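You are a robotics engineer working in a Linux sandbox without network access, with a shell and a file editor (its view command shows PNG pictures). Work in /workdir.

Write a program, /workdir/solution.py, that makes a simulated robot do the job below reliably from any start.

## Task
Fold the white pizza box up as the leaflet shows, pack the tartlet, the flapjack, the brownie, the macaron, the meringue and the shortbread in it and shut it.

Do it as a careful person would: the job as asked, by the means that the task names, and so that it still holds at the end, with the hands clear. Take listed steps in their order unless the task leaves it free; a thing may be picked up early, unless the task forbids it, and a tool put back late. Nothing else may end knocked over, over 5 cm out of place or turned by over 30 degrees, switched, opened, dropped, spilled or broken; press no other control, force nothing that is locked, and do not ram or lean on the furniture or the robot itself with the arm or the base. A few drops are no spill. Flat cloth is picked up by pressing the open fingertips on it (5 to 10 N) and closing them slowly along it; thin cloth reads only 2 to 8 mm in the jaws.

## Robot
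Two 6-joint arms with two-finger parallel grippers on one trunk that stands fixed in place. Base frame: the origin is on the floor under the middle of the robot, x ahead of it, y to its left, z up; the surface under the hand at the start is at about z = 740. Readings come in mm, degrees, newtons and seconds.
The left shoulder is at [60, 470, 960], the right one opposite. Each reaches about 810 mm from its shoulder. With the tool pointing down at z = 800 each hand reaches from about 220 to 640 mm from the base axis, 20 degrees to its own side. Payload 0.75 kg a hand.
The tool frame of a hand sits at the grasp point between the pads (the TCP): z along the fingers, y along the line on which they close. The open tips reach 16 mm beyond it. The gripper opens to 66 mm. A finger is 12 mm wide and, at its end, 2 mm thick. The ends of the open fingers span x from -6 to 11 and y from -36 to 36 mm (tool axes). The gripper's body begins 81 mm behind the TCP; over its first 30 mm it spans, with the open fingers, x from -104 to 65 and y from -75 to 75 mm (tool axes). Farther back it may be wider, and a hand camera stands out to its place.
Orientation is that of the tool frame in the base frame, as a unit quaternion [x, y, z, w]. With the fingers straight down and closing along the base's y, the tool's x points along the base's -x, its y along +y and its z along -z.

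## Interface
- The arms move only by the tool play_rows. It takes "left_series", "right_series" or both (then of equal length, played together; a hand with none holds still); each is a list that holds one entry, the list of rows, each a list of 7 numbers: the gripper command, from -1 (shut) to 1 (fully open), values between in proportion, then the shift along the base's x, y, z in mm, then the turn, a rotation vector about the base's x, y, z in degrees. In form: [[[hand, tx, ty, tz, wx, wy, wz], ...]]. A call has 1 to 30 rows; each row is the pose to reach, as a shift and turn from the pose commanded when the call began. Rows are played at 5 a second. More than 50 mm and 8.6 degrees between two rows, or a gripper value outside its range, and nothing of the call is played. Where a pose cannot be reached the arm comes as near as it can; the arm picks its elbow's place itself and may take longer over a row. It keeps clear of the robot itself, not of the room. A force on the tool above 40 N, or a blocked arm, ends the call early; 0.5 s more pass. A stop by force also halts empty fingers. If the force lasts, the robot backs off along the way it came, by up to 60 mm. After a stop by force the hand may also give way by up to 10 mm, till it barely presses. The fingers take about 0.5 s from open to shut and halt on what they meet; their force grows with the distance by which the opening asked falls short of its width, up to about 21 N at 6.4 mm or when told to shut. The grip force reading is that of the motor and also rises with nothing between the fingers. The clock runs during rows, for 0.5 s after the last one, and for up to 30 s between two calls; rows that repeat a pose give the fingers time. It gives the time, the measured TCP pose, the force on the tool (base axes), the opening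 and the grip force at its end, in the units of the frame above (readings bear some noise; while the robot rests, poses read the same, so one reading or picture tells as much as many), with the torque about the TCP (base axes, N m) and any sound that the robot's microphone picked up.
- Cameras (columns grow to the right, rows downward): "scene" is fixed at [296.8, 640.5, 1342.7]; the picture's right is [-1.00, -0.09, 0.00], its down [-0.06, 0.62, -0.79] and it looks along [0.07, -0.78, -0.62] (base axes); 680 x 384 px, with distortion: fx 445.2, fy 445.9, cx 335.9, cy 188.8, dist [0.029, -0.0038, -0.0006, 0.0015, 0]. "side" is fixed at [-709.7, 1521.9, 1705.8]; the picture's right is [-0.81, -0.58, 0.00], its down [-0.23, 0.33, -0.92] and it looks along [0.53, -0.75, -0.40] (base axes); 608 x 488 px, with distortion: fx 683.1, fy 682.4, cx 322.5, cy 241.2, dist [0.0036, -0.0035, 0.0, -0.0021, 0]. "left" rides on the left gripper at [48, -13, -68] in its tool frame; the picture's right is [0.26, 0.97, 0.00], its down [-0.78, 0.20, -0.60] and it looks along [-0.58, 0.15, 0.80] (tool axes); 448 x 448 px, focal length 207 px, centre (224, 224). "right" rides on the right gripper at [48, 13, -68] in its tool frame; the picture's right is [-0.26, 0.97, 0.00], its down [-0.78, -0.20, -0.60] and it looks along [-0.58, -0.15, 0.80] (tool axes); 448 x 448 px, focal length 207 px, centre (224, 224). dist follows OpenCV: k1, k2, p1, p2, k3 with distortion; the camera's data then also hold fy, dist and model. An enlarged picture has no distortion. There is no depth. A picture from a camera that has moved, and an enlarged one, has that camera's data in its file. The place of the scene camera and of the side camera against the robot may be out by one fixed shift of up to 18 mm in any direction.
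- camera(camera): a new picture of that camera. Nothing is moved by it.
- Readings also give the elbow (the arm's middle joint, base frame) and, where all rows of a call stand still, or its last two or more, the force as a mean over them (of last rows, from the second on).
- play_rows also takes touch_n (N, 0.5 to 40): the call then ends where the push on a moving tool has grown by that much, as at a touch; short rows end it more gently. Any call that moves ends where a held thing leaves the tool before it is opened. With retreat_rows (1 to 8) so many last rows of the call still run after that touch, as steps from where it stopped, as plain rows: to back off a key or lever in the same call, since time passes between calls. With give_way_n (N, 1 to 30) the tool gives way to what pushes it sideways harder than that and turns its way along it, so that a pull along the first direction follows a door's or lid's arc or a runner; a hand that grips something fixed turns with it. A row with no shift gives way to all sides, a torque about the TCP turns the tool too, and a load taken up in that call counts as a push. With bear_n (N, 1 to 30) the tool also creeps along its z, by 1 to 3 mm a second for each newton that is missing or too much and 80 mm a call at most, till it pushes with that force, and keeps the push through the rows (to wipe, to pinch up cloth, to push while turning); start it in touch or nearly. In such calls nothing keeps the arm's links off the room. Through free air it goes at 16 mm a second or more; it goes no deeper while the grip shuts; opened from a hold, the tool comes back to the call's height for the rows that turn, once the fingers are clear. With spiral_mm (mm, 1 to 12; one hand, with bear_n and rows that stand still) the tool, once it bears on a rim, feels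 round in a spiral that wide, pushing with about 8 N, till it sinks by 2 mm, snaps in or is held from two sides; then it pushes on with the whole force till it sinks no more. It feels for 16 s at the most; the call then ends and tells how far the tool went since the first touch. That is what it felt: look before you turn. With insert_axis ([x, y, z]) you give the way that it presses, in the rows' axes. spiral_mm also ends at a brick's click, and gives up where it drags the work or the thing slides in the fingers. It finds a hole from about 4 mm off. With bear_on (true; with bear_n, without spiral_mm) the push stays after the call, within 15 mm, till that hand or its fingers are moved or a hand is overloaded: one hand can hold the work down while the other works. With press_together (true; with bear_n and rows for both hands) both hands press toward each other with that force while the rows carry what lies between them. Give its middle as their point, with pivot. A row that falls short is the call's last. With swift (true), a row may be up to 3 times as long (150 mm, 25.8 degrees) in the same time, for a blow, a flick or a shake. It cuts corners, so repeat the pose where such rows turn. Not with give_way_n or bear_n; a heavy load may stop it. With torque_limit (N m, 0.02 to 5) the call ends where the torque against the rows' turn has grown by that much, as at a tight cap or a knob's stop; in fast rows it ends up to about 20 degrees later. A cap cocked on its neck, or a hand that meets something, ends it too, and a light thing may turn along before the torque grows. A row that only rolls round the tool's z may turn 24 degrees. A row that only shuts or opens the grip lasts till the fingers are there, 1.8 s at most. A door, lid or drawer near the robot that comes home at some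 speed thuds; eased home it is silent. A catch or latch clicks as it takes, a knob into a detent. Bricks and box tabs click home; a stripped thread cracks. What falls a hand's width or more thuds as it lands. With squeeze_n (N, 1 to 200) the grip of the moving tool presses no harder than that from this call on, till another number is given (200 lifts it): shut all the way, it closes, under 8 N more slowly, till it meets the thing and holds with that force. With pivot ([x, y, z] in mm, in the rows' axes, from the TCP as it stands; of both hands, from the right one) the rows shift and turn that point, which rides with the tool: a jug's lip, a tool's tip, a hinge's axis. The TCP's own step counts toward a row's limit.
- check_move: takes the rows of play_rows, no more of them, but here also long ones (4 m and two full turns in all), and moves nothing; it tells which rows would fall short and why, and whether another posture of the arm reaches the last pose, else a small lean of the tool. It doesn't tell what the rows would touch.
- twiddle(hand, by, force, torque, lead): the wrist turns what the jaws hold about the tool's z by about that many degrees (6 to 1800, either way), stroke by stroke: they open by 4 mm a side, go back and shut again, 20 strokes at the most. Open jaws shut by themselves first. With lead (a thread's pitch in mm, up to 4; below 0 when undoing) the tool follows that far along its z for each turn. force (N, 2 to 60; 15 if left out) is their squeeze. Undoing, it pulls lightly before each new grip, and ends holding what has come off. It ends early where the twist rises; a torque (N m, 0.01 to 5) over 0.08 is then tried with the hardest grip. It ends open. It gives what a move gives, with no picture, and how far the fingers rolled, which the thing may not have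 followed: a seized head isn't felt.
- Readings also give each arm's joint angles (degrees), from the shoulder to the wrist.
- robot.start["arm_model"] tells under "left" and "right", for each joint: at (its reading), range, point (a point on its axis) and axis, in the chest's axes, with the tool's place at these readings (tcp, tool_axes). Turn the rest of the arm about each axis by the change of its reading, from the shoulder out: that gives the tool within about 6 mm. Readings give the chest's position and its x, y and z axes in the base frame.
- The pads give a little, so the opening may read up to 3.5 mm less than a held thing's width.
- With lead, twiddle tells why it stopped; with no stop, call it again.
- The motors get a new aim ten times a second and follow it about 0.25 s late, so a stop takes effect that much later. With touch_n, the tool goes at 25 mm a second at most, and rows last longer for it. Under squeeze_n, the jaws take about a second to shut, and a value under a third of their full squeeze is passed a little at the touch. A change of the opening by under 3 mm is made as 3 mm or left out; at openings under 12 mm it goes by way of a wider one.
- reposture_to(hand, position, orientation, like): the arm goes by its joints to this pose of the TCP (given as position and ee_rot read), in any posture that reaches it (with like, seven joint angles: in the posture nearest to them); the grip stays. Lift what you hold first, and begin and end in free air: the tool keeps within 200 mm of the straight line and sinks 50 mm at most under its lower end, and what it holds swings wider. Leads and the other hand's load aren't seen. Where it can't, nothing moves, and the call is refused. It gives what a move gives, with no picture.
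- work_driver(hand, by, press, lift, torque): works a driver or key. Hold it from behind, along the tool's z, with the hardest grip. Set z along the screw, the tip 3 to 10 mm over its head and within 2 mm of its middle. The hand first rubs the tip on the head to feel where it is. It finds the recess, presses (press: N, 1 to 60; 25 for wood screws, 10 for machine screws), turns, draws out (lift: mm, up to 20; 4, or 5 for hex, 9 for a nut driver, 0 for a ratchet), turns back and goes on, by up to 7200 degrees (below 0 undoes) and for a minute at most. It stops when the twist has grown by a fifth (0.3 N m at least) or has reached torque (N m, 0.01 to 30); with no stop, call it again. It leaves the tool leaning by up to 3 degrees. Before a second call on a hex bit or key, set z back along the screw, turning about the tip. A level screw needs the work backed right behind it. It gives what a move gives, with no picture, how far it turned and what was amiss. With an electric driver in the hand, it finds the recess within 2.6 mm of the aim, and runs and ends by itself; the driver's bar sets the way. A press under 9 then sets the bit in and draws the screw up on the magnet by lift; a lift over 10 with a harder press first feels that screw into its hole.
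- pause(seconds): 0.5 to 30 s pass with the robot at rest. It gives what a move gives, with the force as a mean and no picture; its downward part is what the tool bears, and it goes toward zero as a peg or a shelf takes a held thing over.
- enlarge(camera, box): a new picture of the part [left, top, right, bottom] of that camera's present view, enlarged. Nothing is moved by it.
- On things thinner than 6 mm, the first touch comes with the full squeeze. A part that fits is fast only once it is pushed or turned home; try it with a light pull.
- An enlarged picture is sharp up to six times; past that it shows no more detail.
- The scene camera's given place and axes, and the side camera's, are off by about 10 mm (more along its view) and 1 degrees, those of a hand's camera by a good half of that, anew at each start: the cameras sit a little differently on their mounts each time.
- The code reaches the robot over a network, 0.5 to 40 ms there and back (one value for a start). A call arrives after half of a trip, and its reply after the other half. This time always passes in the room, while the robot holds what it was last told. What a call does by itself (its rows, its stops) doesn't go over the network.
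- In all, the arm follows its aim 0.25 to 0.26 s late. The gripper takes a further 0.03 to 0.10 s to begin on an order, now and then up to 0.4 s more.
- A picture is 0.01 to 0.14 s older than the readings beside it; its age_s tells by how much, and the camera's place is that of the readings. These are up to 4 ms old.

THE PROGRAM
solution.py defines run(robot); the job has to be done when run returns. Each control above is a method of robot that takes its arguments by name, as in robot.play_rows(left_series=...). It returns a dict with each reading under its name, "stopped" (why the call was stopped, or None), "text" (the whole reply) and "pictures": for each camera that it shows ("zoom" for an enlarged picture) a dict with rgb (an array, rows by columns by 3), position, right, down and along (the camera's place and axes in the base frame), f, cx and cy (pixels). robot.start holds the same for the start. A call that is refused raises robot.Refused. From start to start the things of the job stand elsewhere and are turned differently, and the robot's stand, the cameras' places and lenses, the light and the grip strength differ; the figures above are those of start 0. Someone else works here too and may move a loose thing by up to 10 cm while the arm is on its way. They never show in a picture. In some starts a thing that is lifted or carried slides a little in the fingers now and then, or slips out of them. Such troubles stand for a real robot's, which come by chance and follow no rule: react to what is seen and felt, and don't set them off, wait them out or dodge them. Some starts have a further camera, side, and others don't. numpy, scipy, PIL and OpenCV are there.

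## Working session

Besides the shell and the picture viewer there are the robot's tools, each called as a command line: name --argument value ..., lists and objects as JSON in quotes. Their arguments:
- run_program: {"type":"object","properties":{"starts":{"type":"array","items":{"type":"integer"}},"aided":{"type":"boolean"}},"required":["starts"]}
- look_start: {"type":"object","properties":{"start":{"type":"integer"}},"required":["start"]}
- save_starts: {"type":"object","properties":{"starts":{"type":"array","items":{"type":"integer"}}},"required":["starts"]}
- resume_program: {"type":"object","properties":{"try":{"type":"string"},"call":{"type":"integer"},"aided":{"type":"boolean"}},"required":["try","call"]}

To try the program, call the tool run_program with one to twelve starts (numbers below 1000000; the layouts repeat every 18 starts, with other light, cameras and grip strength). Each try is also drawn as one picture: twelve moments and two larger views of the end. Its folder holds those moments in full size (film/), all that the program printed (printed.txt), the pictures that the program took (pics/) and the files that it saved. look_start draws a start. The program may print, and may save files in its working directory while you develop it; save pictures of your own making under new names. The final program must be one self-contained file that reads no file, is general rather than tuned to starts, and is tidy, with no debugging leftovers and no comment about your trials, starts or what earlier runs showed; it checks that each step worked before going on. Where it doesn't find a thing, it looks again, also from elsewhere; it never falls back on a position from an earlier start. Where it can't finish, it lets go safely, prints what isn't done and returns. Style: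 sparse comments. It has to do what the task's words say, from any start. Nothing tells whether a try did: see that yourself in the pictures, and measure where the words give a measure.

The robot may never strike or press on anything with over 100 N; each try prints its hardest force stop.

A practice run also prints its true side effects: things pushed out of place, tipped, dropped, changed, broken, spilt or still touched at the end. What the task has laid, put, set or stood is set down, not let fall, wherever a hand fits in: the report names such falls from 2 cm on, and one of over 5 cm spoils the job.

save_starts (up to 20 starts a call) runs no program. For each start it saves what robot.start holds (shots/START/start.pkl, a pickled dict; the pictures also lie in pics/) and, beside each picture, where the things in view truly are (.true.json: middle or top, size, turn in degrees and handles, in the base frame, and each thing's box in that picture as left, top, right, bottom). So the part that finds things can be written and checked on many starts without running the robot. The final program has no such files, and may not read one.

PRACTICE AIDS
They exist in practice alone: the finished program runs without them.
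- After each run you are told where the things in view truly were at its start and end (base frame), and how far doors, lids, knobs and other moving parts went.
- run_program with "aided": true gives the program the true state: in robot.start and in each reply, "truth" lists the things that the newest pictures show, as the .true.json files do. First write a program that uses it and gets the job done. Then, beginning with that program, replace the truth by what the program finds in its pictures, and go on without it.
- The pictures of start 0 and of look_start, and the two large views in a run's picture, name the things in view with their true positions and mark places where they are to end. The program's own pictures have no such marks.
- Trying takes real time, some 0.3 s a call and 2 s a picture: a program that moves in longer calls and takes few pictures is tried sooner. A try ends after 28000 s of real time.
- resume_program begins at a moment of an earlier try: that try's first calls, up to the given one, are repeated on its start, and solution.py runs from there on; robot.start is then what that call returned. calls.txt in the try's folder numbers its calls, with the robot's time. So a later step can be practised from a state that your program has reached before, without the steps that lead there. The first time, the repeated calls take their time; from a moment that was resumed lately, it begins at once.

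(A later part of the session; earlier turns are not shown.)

```bash
cd /workdir; wc -l p/*.py; ls runs | tail -20; cat p/y_run.py
```

```text
   107 p/a_geo.py
   134 p/b_box.py
   258 p/c_arm.py
   268 p/d_see.py
    55 p/e_cal.py
    67 p/e_food.py
   117 p/f_room.py
   333 p/g_bench.py
   241 p/h_fold.py
   165 p/i_front.py
   175 p/j_lid.py
   209 p/k_pack.py
    94 p/y_run.py
  2223 total
092_start99
093_start90
094_start90
095_start90
096_start90
097_start90
098_start90
099_start90
100_start110
100_start111
100_start112
100_start114
100_start115
100_start117
100_start118
100_start119
100_start120
100_start122
100_start124
100_start125


# ---------------------------------------------------------------- the job

EARS = ['near front ear', 'far front ear', 'far back ear', 'near back ear']


def needs_of(parts):
    return [need for part in parts for need in part.needs]


def look_round(bench):
    bench.calibrate()
    bench.find_pastries(list(PASTRIES))
    bench.room.set_tray(bench.pastries.values())


def fold_flaps(bench, names, wishes):
    """The one that is best in reach first."""
    flaps = [Flap(bench, name) for name in names]
    while flaps:
        flap = max(flaps, key=lambda flap: min(bench.margin(flap.needs, bench.box), PLENTY))
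        flaps.remove(flap)
        flap.fold(needs_of(flaps) or wishes)


def raise_sides(bench):
    fold_flaps(bench, ['near wall', 'far wall'], needs_of(Ear(bench, name) for name in EARS))


def fold_ears(bench):
    for k, name in enumerate(EARS):
        Ear(bench, name).fold(needs_of(Ear(bench, later) for later in EARS[k:]))
    for name, side in (('near wall', 1), ('far wall', -1)):    # the ears have pushed these outward: a pinch rights them
        grips = [T for T in bench.grips() if side * T[0, 3] > 100]
        if grips:
            bench.move_box(grips[0], [bench.pose])
            bench.expect(name, 87, 3)


def fold_front(bench):
    Front(bench).fold()


def fold_lid(bench):
    fold_flaps(bench, ['near wing', 'far wing', 'flap'], Lid(bench).raise_needs)


def raise_lid(bench):
    Lid(bench).raise_up(pack_needs(bench, .5))


def pack(bench):
    for _ in range(3):
        bench.ready(bench.left, OVER_WALL, pack_needs(bench), pack_needs(bench, .3) + Lid(bench).shut_needs)
        for name in PASTRIES:
            Packer(bench, name).pack()
        bench.check_packed()
        if len(bench.packed) == len(PASTRIES):
            return
    raise Failed('a pastry is not in the box')


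def shut(bench):
    Lid(bench).shut()


STEPS = [('find the box and the pastries', look_round), ('raise the side walls', raise_sides),
         ('fold the ears in', fold_ears), ('fold and latch the front wall', fold_front),
         ('crease the wings and the flap', fold_lid), ('raise the back wall and the lid', raise_lid),
         ('pack the pastries', pack), ('shut the lid', shut)]


def attempt(bench, step):
    for _ in range(3):
        try:
            return step(bench)
        except (Blocked, bench.link.robot.Refused) as trouble:
            why = trouble
            bench.let_go()
    raise Failed(why)


def run(robot):
    bench = Bench(robot)
    for k, (_, step) in enumerate(STEPS):
        try:
            attempt(bench, step)
        except Failed as why:
            print(f'Stopped: {why}. Not done: ' + '; '.join(title for title, _ in STEPS[k:]))
            return bench.let_go()
    bench.left.park()
    bench.right.park()
    print('The box is folded, packed and shut.')
```

```bash
cd /workdir; cat p/j_lid.py
```

```text
# ---------------------------------------------------------------- the lid

HOLD = tip_pose((10, -30, CARD + 2), rot(Y * 8) @ rot(X * 24) @ down(-105))
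FROM_FRONT = rot(Y * 10) @ rot(X * 40) @ down(90)
ON_WALL, BEFORE_WALL = tip_pose((0, -103, 53), FROM_FRONT), tip_pose((0, -150, 95), FROM_FRONT)
BEFORE_LID = tip_pose((0, -175, 165), FROM_FRONT)
OVER_WALL = tip_pose((0, -170, 150), rot(X * 15) @ down(90))


def on_lid(panel, y, z, **angles):
    return apply(panel_frames(angles)[panel], (0, y, z))


def behind(back, lid, off=4, y=None):
    """The pose in which shut fingers push on the lid's outside: the nearer to its crease, the more that is bent."""
    point = on_lid('lid', y or np.interp(lid, (14, 35, 62), (335, 290, 215)), -off, back=back, lid=lid)
    return tip_pose(np.maximum(point, (0, -np.inf, 6)), rot(-X * np.interp(back + lid, (50, 110, 150), (46, 20, 10))) @ down(-90))


class Lid:
    """The right hand works the back wall and the lid, while the left holds the box or tucks the flap in."""

    def __init__(self, bench):
        self.bench, self.hand, self.helper = bench, bench.right, bench.left
        self.raise_needs = [(self.helper, HOLD)] + [(self.hand, T) for T in (
            self.by_flap(0), self.by_flap(56), behind(0, 0, y=400), behind(45, 10), behind(90, 30))]
        self.shut_needs = [(self.helper, T) for T in (ON_WALL, BEFORE_WALL, BEFORE_LID)] + [(self.hand, T) for T in (
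            behind(35, 10, 60), behind(88, 14), behind(90, 62), behind(90, 90))]

    def by_flap(self, back, y=377):
        flap = self.bench.angles['flap'] or 77
        return tip_pose(on_lid('flap', y, CARD / 2, back=back, flap=flap), rot(X * min(back + flap - 90, 50)) @ down(180))

    def push(self, *stations):
        """Moves the pushing fingers through pairs of angles of the back wall and the lid."""
        path = []
        for station in np.array(stations, float):
            n = int(max(1, *np.ceil(abs(station - self.station) / (4.5, 2.5))))
            path += list(np.linspace(self.station, station, n + 1)[1:])
            self.station = station
        self.hand.play([behind(*station) for station in path + path[-1:]])

    def lift_by_flap(self):
        hand = self.hand
        hand.visit(self.by_flap(0, 440), 30)
        hand.land(self.by_flap(0))
        hand.arm.grip(0, 6, 10)
        if hand.arm.width > 1:
            hand.play([self.by_flap(back) for back in np.linspace(3, 56, 18)])
            self.bench.pause(6)
            hand.play([self.by_flap(back) for back in np.linspace(54, 36, 5)])
        hand.arm.grip(60, 3)
        hand.arm.go(hand.arm.goal @ shift(z=-60), step=15)

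    def push_upright(self):
        back = max(0, self.bench.angles['back'] - 10)
        self.hand.visit(behind(0, 0, y=400), 0)
        self.hand.go(behind(back, 0), step=15)
        self.station = np.array([back, 0])
        self.push((back + 5, 8), (90, 12), (90, 30))
        self.bench.pause(8)
        self.push((90, 14), (30, 8))
        self.hand.go(behind(30, 8, 70))

    def raise_up(self, wishes):
        bench = self.bench
        for _ in range(6):
            back = bench.angles['back']
            if back > 24:
                return
            lookout = self.by_flap(0, 440) if back < 4.5 else tip_pose((0, 330, 200), down(-90))
            bench.ready(self.hand, shift(z=60) @ lookout, self.raise_needs, wishes)
            try:
                self.helper.press(HOLD, 22)
                if back < 4.5:
                    self.lift_by_flap()
                    bench.expect('back', 11, 5)
                    bench.expect('lid', 1, 3)
                    self.hand.visit(tip_pose((0, 330, 200), down(-90)), 65)
                    bench.glance(self.hand)
                if bench.angles['back'] > 4.5 and bench.seen_at is not None:
                    self.push_upright()
                    bench.expect('back', 38, 8)
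                    bench.expect('lid', 11, 6)
                self.helper.arm.rise(10)
            except Blocked:
                self.hand.back_off(60)
                self.helper.back_off()
                bench.expect('back', 20, 12)
                bench.expect('lid', 5, 6)
            self.hand.park()
            self.helper.visit(OVER_WALL, 65)
            bench.sight(self.helper)
        raise Failed('the lid would not stay up')

    @property
    def angle(self):
        return self.bench.angles['back'] + self.bench.angles['lid'] - 90

    def lower(self):
        back, lid = self.bench.angles['back'] - 3, self.bench.angles['lid']
        self.helper.press(ON_WALL, 14)
        self.hand.visit(behind(back, lid, 60), 0)
        self.hand.go(behind(back, lid), step=12)
        self.station = np.array([back, lid])
        self.push((88, max(14, lid + 3)), (90, max(62, lid + 3)))
        self.helper.go(shift(y=-6, z=12) @ ON_WALL, hold=1)
        self.helper.go(BEFORE_WALL)
        self.helper.go(BEFORE_LID, 65)
        self.bench.expect('lid', self.station[1] - 2.5, 5)

    def bring_to(self, angle):
        for _ in range(4):
            self.push(self.station + (0, np.clip(angle - self.bench.angles['lid'], -14, 14)))
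            self.bench.expect('back', 90, 1)
            self.bench.expect('lid', angle, 5)
            self.bench.glance(self.helper, enough=.55)
            if abs(angle - self.angle) < 3:
                return
        raise Blocked('the lid does not follow')

    def on_flap(self, lid, flap):
        angles = {'back': self.bench.angles['back'], 'lid': lid + 90 - self.bench.angles['back'], 'flap': flap}
        radius = min(28, on_lid('lid', 357.4, 0, **angles)[2] - 63)
        return tip_pose(on_lid('flap', 357.4 + radius, 0, **angles) - (0, 3.9, 3.3), FROM_FRONT)

    def tuck(self):
        """Holds the flap upright and follows it down into the box."""
        lid, rest = self.angle, self.bench.angles['flap']
        self.helper.go(BEFORE_WALL, 0)
        self.helper.land(self.on_flap(lid, rest - 18), tries=1)
        self.helper.play([self.on_flap(lid, flap) for flap in np.linspace(rest - 14, 180 - lid, 9)], push=3 * Y)
        angles = np.linspace(lid, 81.5, int((81.5 - lid) / 4) + 2)
        for angle in angles[1:]:
            self.push(self.station + (0, angles[1] - lid))
            self.helper.go(self.on_flap(angle, 181 - angle), push=3 * Y, step=6, hold=1)
        self.helper.go(shift(y=-15, z=3) @ self.helper.goal, step=8)
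        self.helper.go(BEFORE_WALL)

    def press_home(self, seconds):
        for force in (4, 8, 12):
            self.hand.go(behind(90, 90, 2), push=-force * Z, step=4, hold=1)
        self.bench.pause(seconds)
        self.hand.go(behind(90, 78, 8), step=3)
        self.hand.go(behind(90, 90, 110))

    def shut(self):
        bench = self.bench
        home = {'back': 90, 'lid': 89, 'flap': 91}
        sprung = {'back': 50, 'lid': 42, 'flap': bench.angles['flap']}
        for attempt in range(5):
            bench.ready(self.helper, OVER_WALL, self.shut_needs)
            try:
                if self.angle > 78:
                    self.hand.visit(behind(90, self.angle, 12), 0)
                else:
                    self.lower()
                    self.bring_to(71)
                    self.tuck()
                self.press_home(12 if attempt == 0 else 30)
                likely, otherwise = home, sprung
            except Blocked:
                self.helper.back_off()
                self.hand.back_off()
                likely, otherwise = sprung, home
            for name, angle in likely.items():
                bench.expect(name, angle, 3 if name == 'flap' else 7)
            self.hand.park()
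            self.helper.visit(OVER_WALL, 65)
            bench.sight(self.helper, otherwise)
            if self.angle > 86:
                return
        raise Failed('the lid would not stay shut')
```

```bash
cd /workdir; cat p/g_bench.py
```

```text
# ---------------------------------------------------------------- the bench: both arms and the box

PARKED = {'left': frame(down(), (300, 330, 1030)), 'right': frame(down(), (310, -480, 1050))}
SEARCH = [frame(rot(-Y * lean) @ down(yaw), (x, y, 1050)) for x, y, yaw, lean in
          [(330, -220, 0, 0), (330, -350, 60, 0), (350, -150, -30, 15), (330, -300, 0, 20)]]
TRAY_VIEWS = [(440, 180, 0), (460, 130, -60), (380, 220, 40), (540, 200, -30), (360, 100, -90), (480, 300, 0)]
ENOUGH, PLENTY = 6, 26    # mm of margin to go on working, and to aim for in placing the box


class Hand:
    """An arm that is moved in the box's frame."""

    def __init__(self, bench, name):
        self.bench, self.arm = bench, Arm(bench.link, name)

    @property
    def pose(self):
        return inv(self.bench.box) @ self.arm.pose

    @property
    def goal(self):
        return inv(self.bench.box) @ self.arm.goal

    def tip(self, finger):
        return apply(self.pose, Y * finger * self.arm.width / 2)

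    def roll(self, T):
        return abs(self.arm.roll(self.bench.box @ T))

    def play(self, poses, openings=None, push=(0, 0, 0), **options):
        box = self.bench.box
        return self.arm.play([box @ T for T in poses], openings, np.asarray(push) @ box[:3, :3].T, **options)

    def go(self, T, opening=None, push=(0, 0, 0), **options):
        box = self.bench.box
        return self.arm.go(box @ T, opening, push=box[:3, :3] @ push, **options)

    def clear(self, height=70):
        """Straight up, till all of the hand is that high over the table."""
        short = TABLE + height - apply(self.arm.goal, HAND)[:, 2].min()
        if short > 5:
            self.arm.rise(short, step=25)

    def headroom(self, T):
        """How high the hand has to be on its way to the pose to pass over the box."""
        points = edge_points(stacked(self.bench.angles, (0, 0, 0)), slice(None))
        way = np.linspace(apply(self.goal, -50 * Z), apply(T, -50 * Z), 12)
        near = np.linalg.norm((points - way[:, None])[..., :2], axis=-1).min(0) < 130
        return max(70, points[near, 2].max(initial=0) - TABLE + 18)

    def fly(self, T, opening=None):
        """To the pose, or to above it if it is low."""
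        height = self.headroom(T)
        self.clear(height)
        self.arm.fly(self.bench.box @ shift(z=max(0, height - apply(T, HAND)[:, 2].min())) @ T, opening)

    def visit(self, T, opening=None):
        self.fly(T, opening)
        if gap(self.goal, T)[0] > 5:
            self.go(T)

    def view(self, target, distance, roll=0, aim=18):
        """Goes to where the camera sees a point of the base frame."""
        self.fly(inv(self.bench.box) @ self.bench.room.vantage(self.arm, np.asarray(target), distance, roll=roll, aim=aim), 66)

    def press(self, T, force, opening=0):
        self.fly(T, opening)
        self.land(shift(z=9) @ T, tries=1)
        self.go(T, push=-.6 * force * Z, hold=1)
        self.go(T, push=-np.clip(1.6 * force - self.arm.force[2], .6 * force, 1.2 * force) * Z, hold=1)

    def land(self, T, opening=None, tries=2):
        self.go(T, opening, step=18)
        self.arm.settle(tries)

    def park(self):
        if gap(self.arm.goal, PARKED[self.arm.name])[0] > 20:
            self.fly(inv(self.bench.box) @ PARKED[self.arm.name])

    def back_off(self, opening=None):
        """After a stop: lets go, and leaves along the fingers and upward."""
        for _ in range(3):
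            try:
                arm, opening = self.arm, self.arm.opening if opening is None else opening
                arm.grip(min(opening, arm.width + 10), 3)
                way = steps(arm.goal, shift(z=25) @ arm.goal @ shift(z=-25), (12, 7))
                arm.play(way, np.linspace(arm.opening, opening, len(way)))
                self.clear()
                return self.arm.resync()
            except (Blocked, self.bench.link.robot.Refused):
                pass


class Bench:
    def __init__(self, robot):
        self.link = Link(robot)
        self.right, self.left = Hand(self, 'right'), Hand(self, 'left')
        self.angles, self.doubts = dict.fromkeys(NAMES[1:], 0), {}
        self.pastries, self.packed = {}, {}    # x, y and yaw: in the base frame, and in the box's
        self.pose, self.pose_doubt, self.room = np.array([400, -200, 180]), (6, 2), None
        self.seen_at = None

    @property
    def box(self):
        return on_table(self.pose)

    def other(self, hand):
        return self.left if hand is self.right else self.right

    def pause(self, seconds):
        self.link('pause', seconds=seconds)

    def find_box(self):
        arm = self.right.arm
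        for T in [None] + SEARCH:
            if T is None:
                view = View(arm, self.link.robot.start['pictures']['right'])
            else:
                arm.fly(T)
                view = arm.look()
            sighting = rough_sighting(view, None, 15)
            if sighting and (T is not None or self.room is None):
                self.pose = fit_errors([arm], [sighting], sighting.pose)[0]
                self.room = Room(self.pose)
                return
        raise Failed('the flat box was not found')

    def calibrate(self):
        """Measures each arm's errors from many views of the flat blank; begins anew if the blank was moved."""
        arms = [self.right.arm, self.left.arm]
        for _ in range(4):
            for arm in arms:
                arm.calibrate(np.zeros(18))
            self.left.park()
            self.find_box()
            sightings = []
            for hand, other, vantages in ((self.right, self.left, VANTAGES['right'][:-1]),
                                          (self.left, self.right, VANTAGES['left']),
                                          (self.right, self.left, VANTAGES['right'][-1:])):
                other.park()
                for k, (point, distance, lean, roll) in enumerate(vantages):
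                    try:
                        hand.arm.fly(self.room.vantage(hand.arm, apply(self.box, (*point, 0)), distance, lean, roll),
                                     36 if k % 2 else 66)
                    except Blocked:
                        hand.back_off()
                    sighting = rough_sighting(hand.arm.look(), self.pose, 15 if k < 3 else 6)
                    if sighting:
                        sightings.append(sighting)
                        self.pose, misfit = fit_errors(arms, sightings, self.pose)
                        if misfit.max() > 25:
                            break
                if not sightings or misfit.max() > 25:
                    break
            else:
                if min(sum(s.view.arm is arm for s in sightings) for arm in arms) > 4 and np.median(misfit) < 6:
                    return self.room.survey([s.view for s in sightings], self.pose)
        raise Failed('the arms could not be calibrated')

    def find_pastries(self, names):
        self.right.park()
        found = {}
        for x, y, roll in TRAY_VIEWS:
            self.left.view((x, y, TABLE), 360, roll, 12)
            view = self.left.arm.look()
            for name in names:
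                place = None if name in found else find_pastry(view, name, (460, 180), 260)
                if place is not None:
                    found[name] = place
            if len(found) == len(names):
                break
        for name, place in found.items():
            self.note(name, place)
        if len(found) < len(names):
            raise Failed('not found: ' + ', '.join(set(names) - set(found)))

    def note(self, name, place, packed=True):
        own = np.r_[apply(inv(self.box), (*place[:2], 0))[:2], place[2] - self.pose[2]]
        self.pastries[name] = np.array(place)
        self.packed.pop(name, None)
        if packed and abs(own[:2]).max() < 80:
            self.packed[name] = own

    def places(self):
        packed = {name: np.r_[apply(self.box, (*own[:2], 0))[:2], own[2] + self.pose[2]] for name, own in self.packed.items()}
        return {**self.pastries, **packed}

    def check_packed(self):
        """Looks into the box, and for what isn't seen there, round it."""
        missing = list(self.packed)
        for target, within in ((self.pose, 20), ((*self.room.tray[:2, 3], 0), 220)):
            self.left.view((*target[:2], TABLE), 300, aim=12)
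            view = self.left.arm.look()
            for name in list(missing):
                place = find_pastry(view, name, self.places()[name] if target is self.pose else target, within)
                if place is not None:
                    self.note(name, place)
                    missing.remove(name)
            if not missing:
                return

    def let_go(self):
        for hand in (self.left, self.right):
            hand.back_off(max(hand.arm.width + 8, 20))
        for hand in (self.left, self.right):
            try:
                hand.park()
            except Blocked:
                hand.back_off()

    def expect(self, name, angle, doubt):
        self.angles[name], self.doubts[name], self.seen_at = angle, doubt, None

    def settle(self, angles):
        """For creases that the box's own shape now fixes."""
        self.angles.update(angles)
        self.doubts = {name: doubt for name, doubt in self.doubts.items() if name not in angles}

    def glance(self, hand, otherwise=None, enough=.66):
        """Measures the box's pose and creases from where the hand is; tells whether it could.
        otherwise: the angles that are likely if the last move went wrong."""
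        view, best = hand.arm.look(), None
        wide = {name: max(doubt, 8) for name, doubt in self.doubts.items()}
        for doubts, pose_doubt in ((self.doubts, self.pose_doubt), (wide, self.pose_doubt), (self.doubts, (42, 7))):
            for change in [{}] + [otherwise] * bool(otherwise):
                sighting = Sighting(view, self.pose, {**self.angles, **change}, doubts, pose_doubt)
                if best is None or sighting.score() > best.score() + 4:
                    best = sighting
            if best.agreement() > .84:
                break
        if best.agreement() > enough:
            self.pose, self.angles, self.pose_doubt, self.seen_at = best.pose, best.angles, (6, 2), hand.arm.goal
            self.doubts = {name: np.clip(best.doubt[name], 1, doubt) for name, doubt in self.doubts.items()}
        return best.agreement() > enough

    def sight(self, hand, otherwise=None):
        """Like glance, but looks from elsewhere if the box isn't seen."""
        if self.glance(hand, otherwise):
            return
        self.other(hand).park()
        for roll, enough in ((0, .66), (70, .62), (-70, .58), (20, .52)):
            hand.view(self.box[:3, 3], 330, roll)
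            if self.glance(hand, otherwise, enough):
                return
        raise Failed('the box was lost from sight')

    def ready(self, hand, lookout, needs, wishes=()):
        """Places the box so that the hands can take the poses needed, and sees it from the lookout."""
        seen, useless = self.seen_at is hand.arm.goal and gap(hand.pose, lookout)[0] < 35, []
        for _ in range(5):
            before, grip = self.pose, self.place(needs, wishes, useless)
            if grip is None and seen:
                return
            self.other(hand).park()
            hand.visit(lookout, 65)
            self.sight(hand)
            seen = True
            if grip is not None and np.linalg.norm(self.pose - before) < 6:
                useless.append(grip)

    def margin(self, needs, boxes):
        return np.min([self.room.work_margin(hand.arm, boxes @ T) for hand, T in needs], 0)

    def grips(self):
        """Poses in which the right hand can move the box: pinching a side wall, or, without turning, pressing on the base."""
        walls = [tip_pose((x, y, 30), down(-90)) for name, x in (('near wall', 103), ('far wall', -103))
                 if self.angles[name] > 72 for y in (0, -55, 55) if y <= 0 or self.angles['back'] < 20]
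        presses = [] if self.packed else [tip_pose((x, -10, CARD), down(-90)) for x in (0, -35, 35)]
        return [T for T in walls + presses if self.margin([(self.right, T)], self.box) > 0]

    def place(self, needs, wishes, useless):
        """Moves the box if it is needed and helps; then gives the grip that it used."""
        now = min(self.margin(needs, self.box), self.room.box_margin(self.box, self.angles) + 5)
        grips = [T for T in self.grips() if all(gap(T, other)[0] > 1 for other in useless)]
        if now > ENOUGH or not grips:
            return None
        poses = np.stack(np.meshgrid(np.arange(240, 570, 10), np.arange(-420, 10, 10),
                                     np.r_[self.pose[2], np.arange(150, 206, 6)], indexing='ij'), -1).reshape(-1, 3)
        boxes = np.array([on_table(pose) for pose in poses])
        turn = abs(poses[:, 2] - self.pose[2])
        held = np.array([np.minimum(self.margin([(self.right, T)], boxes), 20) - (200 * (turn > 0) + 10) * (T[2, 3] < 10)
                         for T in grips])
        margin = np.min([self.margin(needs, boxes), self.room.box_margin(boxes, self.angles), held.max(0) + 20], 0)
        score = np.minimum(margin, PLENTY) - .02 * np.linalg.norm(poses[:, :2] - self.pose[:2], axis=1) - .08 * turn
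        if wishes:
            score += .25 * np.clip(self.margin(wishes, boxes), -100, PLENTY)
        for k in np.argsort(-score)[:200]:
            grip = grips[held[:, k].argmax()]
            route = self.route(grip, poses[k]) if margin[k] > now + 6 else None
            if route is not None:
                self.move_box(grip, route)
                return grip
        return None

    def route(self, grip, target):
        """The box's way to the target: straight, else with one corner."""
        for first in (.5, (1, 0, 0), (0, 1, 0), (0, 0, 1), (1, 1, 0), (1, 0, 1), (0, 1, 1)):
            corner = self.pose + (target - self.pose) * first
            boxes = np.array([on_table(pose) for pose in [*np.linspace(self.pose, corner, 4), *np.linspace(corner, target, 4)]])
            free, held = self.room.box_margin(boxes, self.angles), self.margin([(self.right, grip)], boxes)
            if free.min() > min(free[0], 4) - 3 and held.min() > -20:
                return corner, target
        return None

    def move_box(self, grip, route):
        hand, pressing = self.right, grip[2, 3] < 10
        self.left.park()
        hand.fly(shift(z=90) @ grip, 64 if pressing else 36)
        if self.seen_at is None or self.pose_doubt[0] > 6:
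            self.sight(hand)
            hand.fly(shift(z=90) @ grip, 64 if pressing else 36)
        boxes = [self.box]
        for pose in route:
            boxes += steps(boxes[-1], on_table(pose), (12, 2))
        ways = np.diff([box[:3, 3] for box in boxes], axis=0)
        path, pulls = [box @ grip for box in boxes[1:]], 6 * ways / (np.linalg.norm(ways, axis=1)[:, None] + 1e-3)
        try:
            if pressing:
                hand.go(shift(z=8) @ grip, step=18)
                hand.go(grip, push=-14 * Z, hold=1)
                hand.arm.play(path + path[-1:], push=np.r_[pulls, pulls[-1:]] - 14 * Z)
                hand.arm.rise(8, hold=1)
            else:
                hand.land(grip, tries=1)
                hand.arm.grip(0, 4)
                hand.arm.play(path + path[-1:])
                hand.arm.grip(30, 3)
        except Blocked:
            hand.back_off(36)
        self.pose, self.pose_doubt, self.seen_at = route[-1], (20, 4), None
        hand.clear()
```

```bash
cd /workdir; cat p/h_fold.py; cat lg.py
```

```text
# ---------------------------------------------------------------- side walls, wings and the lid's flap

# place along the crease, which way round the hand is, its lean and its greatest tilt
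GRIPS = {'near wall': (0, 1, 0, 48), 'far wall': (-20, -1, 0, 48), 'near wing': (0, 1, 0, 48),
         'far wing': (0, -1, -15, 48), 'flap': (0, -1, 0, 38)}
# the angle to be reached and the least that will do, the first overbend and the greatest
BENDS = {'wall': (89, 84, 162, 168), 'wing': (96, 92, 168, 180), 'flap': (77.5, 74.5, 128, 150)}
SET = .585    # the part of a bend that the card keeps
ROLL = 38     # the tilt of the hand that a crease needs


def on_flap(angle, radius):
    """The point of a flap's outer face, across its crease and up."""
    return radius * ray(angle) + CARD / 2 * (ray(angle - 90) + (0, 1))


class Flap:
    """Folds a panel up with one hand: one fingertip holds the card down behind the crease, the other works the panel.
    A stance is that fingertip's x (outward from the crease), the hand's tilt and opening, and its push down and inward."""

    def __init__(self, bench, name):
        self.bench, self.hand, self.name = bench, bench.right, name
        along, self.flip, self.lean, self.roll = GRIPS[name]
        _, point, way, outline = PANELS[name]
        self.frame = frame(rot(Z * way), (*point, 0)) @ shift(y=along)
        self.length = ((np.array(outline) - point) @ ray(way)).max()
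        self.level = self.skew = self.extra = 0
        self.felt_at = None
        self.anchor = -12 if self.length > 44 else -15
        self.lookout = self.pose(-85 - 13 * self.flip, 0, 65, 150)
        self.needs = [(self.hand, T) for T in (self.pose(self.anchor, -4, 65), self.pose(self.anchor, ROLL, 45),
                                               self.pose(-40, ROLL, 25), self.lookout)]

    def pose(self, x, tilt, opening, z=CARD):
        lean = self.lean * np.clip((tilt - 13) / 15, 0, 1)
        z += self.level + 2.2 * max(0, sin(tilt)) + 5.1 * abs(sin(lean)) * cos(tilt)
        R = rot(-Y * (tilt + self.skew)) @ rot(X * lean) @ down(-90 * self.flip)
        return self.frame @ tip_pose((x, 0, z), R, -self.flip * opening / 2)

    def on_outer_tip(self, x, opening):
        return self.pose(x, -np.degrees(CARD / opening) - 2, opening, CARD + .035 * opening)

    def tip(self, side):
        return apply(inv(self.frame), self.hand.tip(side * self.flip))

    def play(self, stances, shut=False, **options):
        path = []
        for stance in np.array(stances, float):
            n = int(max(1, *np.ceil(abs(stance - self.stance)[:3] / (8, 6, 8))))
            path += list(np.linspace(self.stance, stance, n + 1)[1:])
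            self.stance = stance
        self.hand.play([self.pose(*s[:3]) for s in path], [0 if shut else s[2] for s in path],
                       [self.frame[:3, :3] @ (-s[4], 0, -s[3]) for s in path], finger=-self.flip, **options)

    def press(self, stances, force, inward=0, **options):
        self.play([(*s, force + self.extra, inward) for s in stances], **options)
        self.extra = np.clip(self.extra + .6 * (force - self.hand.arm.force[2]), -6, 14)

    def feel(self):
        """Finds the table's height and slope for this hand by touching it with each fingertip."""
        opening = min(65.5, self.length - self.anchor + 6)
        flat = -np.degrees(CARD / opening)
        self.level, self.skew, self.extra = 0, 0, 3
        self.hand.land(self.pose(self.anchor, flat - 2, opening, 8), opening)
        self.hand.go(self.on_outer_tip(self.anchor, opening), push=-10 * Z, finger=self.flip)
        self.outer_z, self.stance = self.tip(1)[2], np.array([self.anchor, flat - 2, opening, 0, 0])
        self.play([(self.anchor, flat + 2, opening, 12, 0)])
        self.inner_z = self.tip(-1)[2]
        self.level, self.felt_at = self.inner_z - CARD, self.bench.pose
        self.skew = np.degrees((self.outer_z - self.level) / opening)

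    def bite(self):
        """Takes the panel by its cut edge and rolls the hand up."""
        hand, flat, x = self.hand, self.bench.angles[self.name] < 6, self.anchor
        if self.felt_at is None or np.linalg.norm(self.felt_at - self.bench.pose) > 45:
            self.feel()
            hand.arm.rise(6, squeeze_n=200)
        span = self.length - x
        wide, tilt = min(65.5, span + 6), -np.degrees(CARD / span)
        start = self.on_outer_tip(x + span + 5 - wide, wide)
        hand.go(shift(z=6) @ start, wide, step=18, hold=1)
        hand.arm.settle(1, 1.5)
        hand.play([start] * 2 + [self.on_outer_tip(x - d, span) for d in (1, 3, 4)], [wide] * 2 + [span] * 3,
                  np.array([(0, 0, -7)] * 2 + [(-3, 0, -7)] * 3) @ self.frame[:3, :3].T, finger=self.flip)
        x, force, inward = self.tip(-1)[0], 21 if flat else 17, 7 if flat else 5
        self.stance = np.array([x, tilt - 2, span, 8, 2])
        tilt += -.15 if flat else 1.5
        for _ in range(3):
            self.press([(x, tilt, span)], force - 3, 2)
            outer, inner = self.tip(1)[2] - self.outer_z, self.tip(-1)[2] - self.inner_z
            if not flat or inner < .3 and outer < .25 and abs(hand.arm.force[2] - force + 3) < 5:
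                break
            tilt -= np.degrees((outer - inner) / span) + .1 * np.sign(outer - inner) * (max(outer, inner) > .25)
        self.press([(x, tilt, span)] * 4, force - 3, inward / 2, shut=True, squeeze_n=12)
        rolls = ([-2, -1], [0, 1.5, 3], [5, 7, 9], [11, 13, 15], [17, 19, 21], [23, 25])
        roll = self.roll
        while roll > ROLL and self.bench.margin([(hand, self.pose(x, roll, 20))], self.bench.box) < 0:
            roll -= 2
        for tilts in rolls if flat else np.linspace(2, roll, 12).reshape(4, 3):
            width, x, tilt = hand.arm.width, self.tip(-1)[0], self.stance[1]
            if width < (span - 10 if flat else .8):
                break
            self.stance[[0, 2]] = x, width
            self.press([(x - (.6 if flat else 1) * (k + 1) / len(tilts), a,
                         max(width - 14 * (cos(tilt + 4) - cos(a + 4)), min(width, 2.6))) for k, a in enumerate(tilts)],
                       *((force, inward) if width > 8 else (8, 0)), shut=True)
        else:
            self.bench.pause(2)
        self.let_go()

    def let_go(self):
        x, tilt, width = self.tip(-1)[0], self.stance[1], self.hand.arm.width
        rest, self.stance = self.anchor if width > 20 else -3, np.array([x, tilt, width, 10, 0])
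        self.play([(x, tilt, width + 4, 6, 0), (x, tilt, width + 6, 5, 0), (x, .8 * tilt, max(width + 6, 52), 5, 0),
                   ((x + rest) / 2, tilt / 3, 64, 6, 0), (rest, 0, 64, 6, 0), (rest, 0, 64, 6, -2)], squeeze_n=200)
        self.hand.arm.rise(8)

    def overbend(self, top):
        """Bends the standing panel on toward the top angle and holds it there; gives the angle that it aimed at."""
        hand, rest = self.hand, self.bench.angles[self.name]
        x, stances = max(self.length * cos(rest) - 53, -self.length - 12), []
        for angle in np.linspace(rest, top, 12):
            reaches = [on_flap(angle, radius) - (x, 4) for radius in np.arange(self.length - 8, 12, -1)]
            reach = next((d for d in reaches if heading(d) < ROLL and np.linalg.norm(d) > 14), None)
            if reach is not None:
                stances.append((x, heading(reach), min(65, np.linalg.norm(reach))))
                reached = angle
        hand.go(self.pose(x, 15, 65, self.length), 65)
        hand.land(self.pose(x, 15, 65, 8), tries=1)
        self.stance, self.extra = np.array([x, 15, 65, 0, 0]), 2
        self.press([(x, 15, 65)] * 2, 23)
        for k in range(0, len(stances), 4):
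            self.press(stances[k:k + 4], 23)
        self.bench.pause(4)
        x = self.tip(-1)[0]
        self.press([(x, *s[1:]) for s in stances[:1:-1]] + [(x, 20, 65)], 12)
        hand.go(self.pose(x, 20, 65, 10), hold=1)
        hand.go(self.pose(x, 15, 65, self.length + 25), step=18)
        return reached

    def fold(self, wishes=()):
        bench, name, overbends = self.bench, self.name, 0
        target, least, top, greatest = BENDS[name.split()[-1]]
        for _ in range(20):
            if bench.angles[name] > least - 3 * (overbends > 2) and bench.doubts[name] < 3:
                return bench.settle({} if 'wall' in name else {name: min(bench.angles[name], target)})
            bench.ready(self.hand, self.lookout, self.needs, wishes)
            angle, reached = bench.angles[name], 0
            try:
                if angle < 60:
                    self.bite()
                    bench.expect(name, *((8, 8) if angle < 6 else (angle / 2 + 35, 20)))
                elif angle < least:
                    reached, overbends = self.overbend(top), overbends + 1
                    bench.expect(name, max(angle, SET * reached - 4), 7)
                    for ear in NAMES:
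                        if PANELS[ear][0] == name:
                            bench.expect(ear, min(bench.angles[ear], -5), 8)
            except Blocked:
                self.hand.back_off(66)
                bench.expect(name, max(angle, 45), 20)
            bench.pose_doubt = (10, 3)
            self.hand.go(self.lookout, 65)
            bench.sight(self.hand)
            if reached == top:
                top = min(top + np.clip((target - bench.angles[name]) / SET, 0, 7), greatest)
        raise Failed(f'the {name} would not stay folded')


# ---------------------------------------------------------------- the ears

class Ear:
    """Folds an ear in: one fingertip holds the card down while the other sweeps round the ear's crease.
    Points are taken from that crease, x outward across the box and y outward along it."""

    def __init__(self, bench, name):
        self.bench, self.hand, self.name = bench, bench.right, name
        self.signs = np.sign(PANELS[name][1])
        self.flip = 1
        if self.hand.roll(self.pose(np.array([-33, -27]), np.array([-22, 36]))) > 90:
            self.flip = -1

    def pose(self, anchor, tip, z=0, lean=0):
        span = np.linalg.norm(tip - anchor)
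        tilt = min(7, np.degrees(5 / span)) if lean else np.interp(span, (9, 30), (3, 7))
        R = (rot(Z * heading((tip - anchor) * self.signs)) @ rot(-Y * tilt) @ rot(-X * lean * self.signs.prod())
             @ down(-90 * self.flip))
        return tip_pose((*(anchor + (101.5, 103.2)) * self.signs, CARD + z + 5 * sin(lean)), R, -self.flip * span / 2)

    def path(self):
        """The next stroke: the anchor, the other fingertip's points, the hand's lean and the angle that it leaves."""
        rest = self.bench.angles[self.name]
        if rest < 58:
            anchor, first, last, leaves = (np.array([-36, 5]), np.interp(rest, (-40, -8), (8, 25)), 84, 38) if rest < 20 else \
                (np.array([-33, -27]), np.interp(rest, (20, 40), (60, 72)), 130, 70)
            ways = ray(np.linspace(first, last, 13)).T
            spans = np.clip(np.hypot(ways @ anchor, 10) - ways @ anchor, 11, 65)
            return anchor, anchor + spans[:, None] * ways, 0, leaves
        points = [12 * ray(rest + 90) + 9 * ray(rest)]
        anchor = np.array([-28, max(-56, points[0][1] - np.sqrt(65 ** 2 - (points[0][0] + 28) ** 2))])
        for angle in np.linspace(rest, 152, 14):
            point = np.interp(angle, (rest, 120), (14, 28)) * ray(angle + 90)
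            points.append(point + ray(angle) * (CARD / 2 + 8 * abs(sin(angle - heading(point - anchor)))))
        return anchor, np.array(points), 10, max(84, rest + 3)

    @property
    def needs(self):
        anchor, points, lean, _ = self.path()
        return [(self.hand, self.pose(anchor, point, z, lean)) for point, z in
                ((points[0], 0), (points[4], 0), (points[8], 0), (points[-1], 0), (points[0], 70))]

    def stroke(self):
        anchor, points, lean, leaves = self.path()
        hand, poses = self.hand, [self.pose(anchor, point, 0, lean) for point in points]
        spans = np.linalg.norm(points - anchor, axis=1)
        hand.fly(poses[0], spans[0])
        hand.land(shift(z=8) @ poses[0], tries=1)
        hand.play(poses[:1] * 2 + poses + poses[-1:], np.r_[spans[0], spans[0], spans, spans[-1]], -20 * Z, finger=-self.flip)
        self.bench.pause(4)
        back = [*range(len(poses) - 2, 2, -1), 0 if lean else 2]
        hand.play([poses[k] for k in back], spans[back], -10 * Z, finger=-self.flip)
        hand.arm.rise(8)
        return leaves

    def fold(self, wishes):
        bench = self.bench
        lookout = self.pose(np.array([-33, -27]), np.array([-22, 36]), 120)
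        for _ in range(8):
            if bench.angles[self.name] > 81 and bench.doubts[self.name] < 4:
                return bench.settle({self.name: min(bench.angles[self.name], 88)})
            bench.ready(self.hand, lookout, self.needs, wishes)
            try:
                bench.expect(self.name, self.stroke(), 14)
            except Blocked:
                self.hand.back_off(60)
                bench.expect(self.name, 50, 25)
            self.hand.visit(lookout, 65)
            bench.sight(self.hand)
        raise Failed(f'the {self.name} would not stay folded')
"""python3 lg.py RUN from-regex [to-regex] [-s]: the log in short; -s keeps sightings (truth only)"""
import sys,re
a=[x for x in sys.argv[1:] if x[0]!='-']; L=open(f'/workdir/runs/{a[0]}/log.txt').read().split('\n')
i=next((k for k,l in enumerate(L) if re.search(a[1],l)),len(L)) if len(a)>1 else 0
j=next((k for k,l in enumerate(L) if k>i and re.search(a[2],l)),len(L)) if len(a)>2 else len(L)
n=0
for l in L[i:j]:
    if not l.startswith('#'): continue
    w=l.split()
    if len(w)>2 and w[2] in('see','BLIND') and '-a' not in sys.argv:
        n+=1
        if n>1 or '-s' not in sys.argv: continue
    else: n=0
    print(re.sub(' +',' ',l)[:150])
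```

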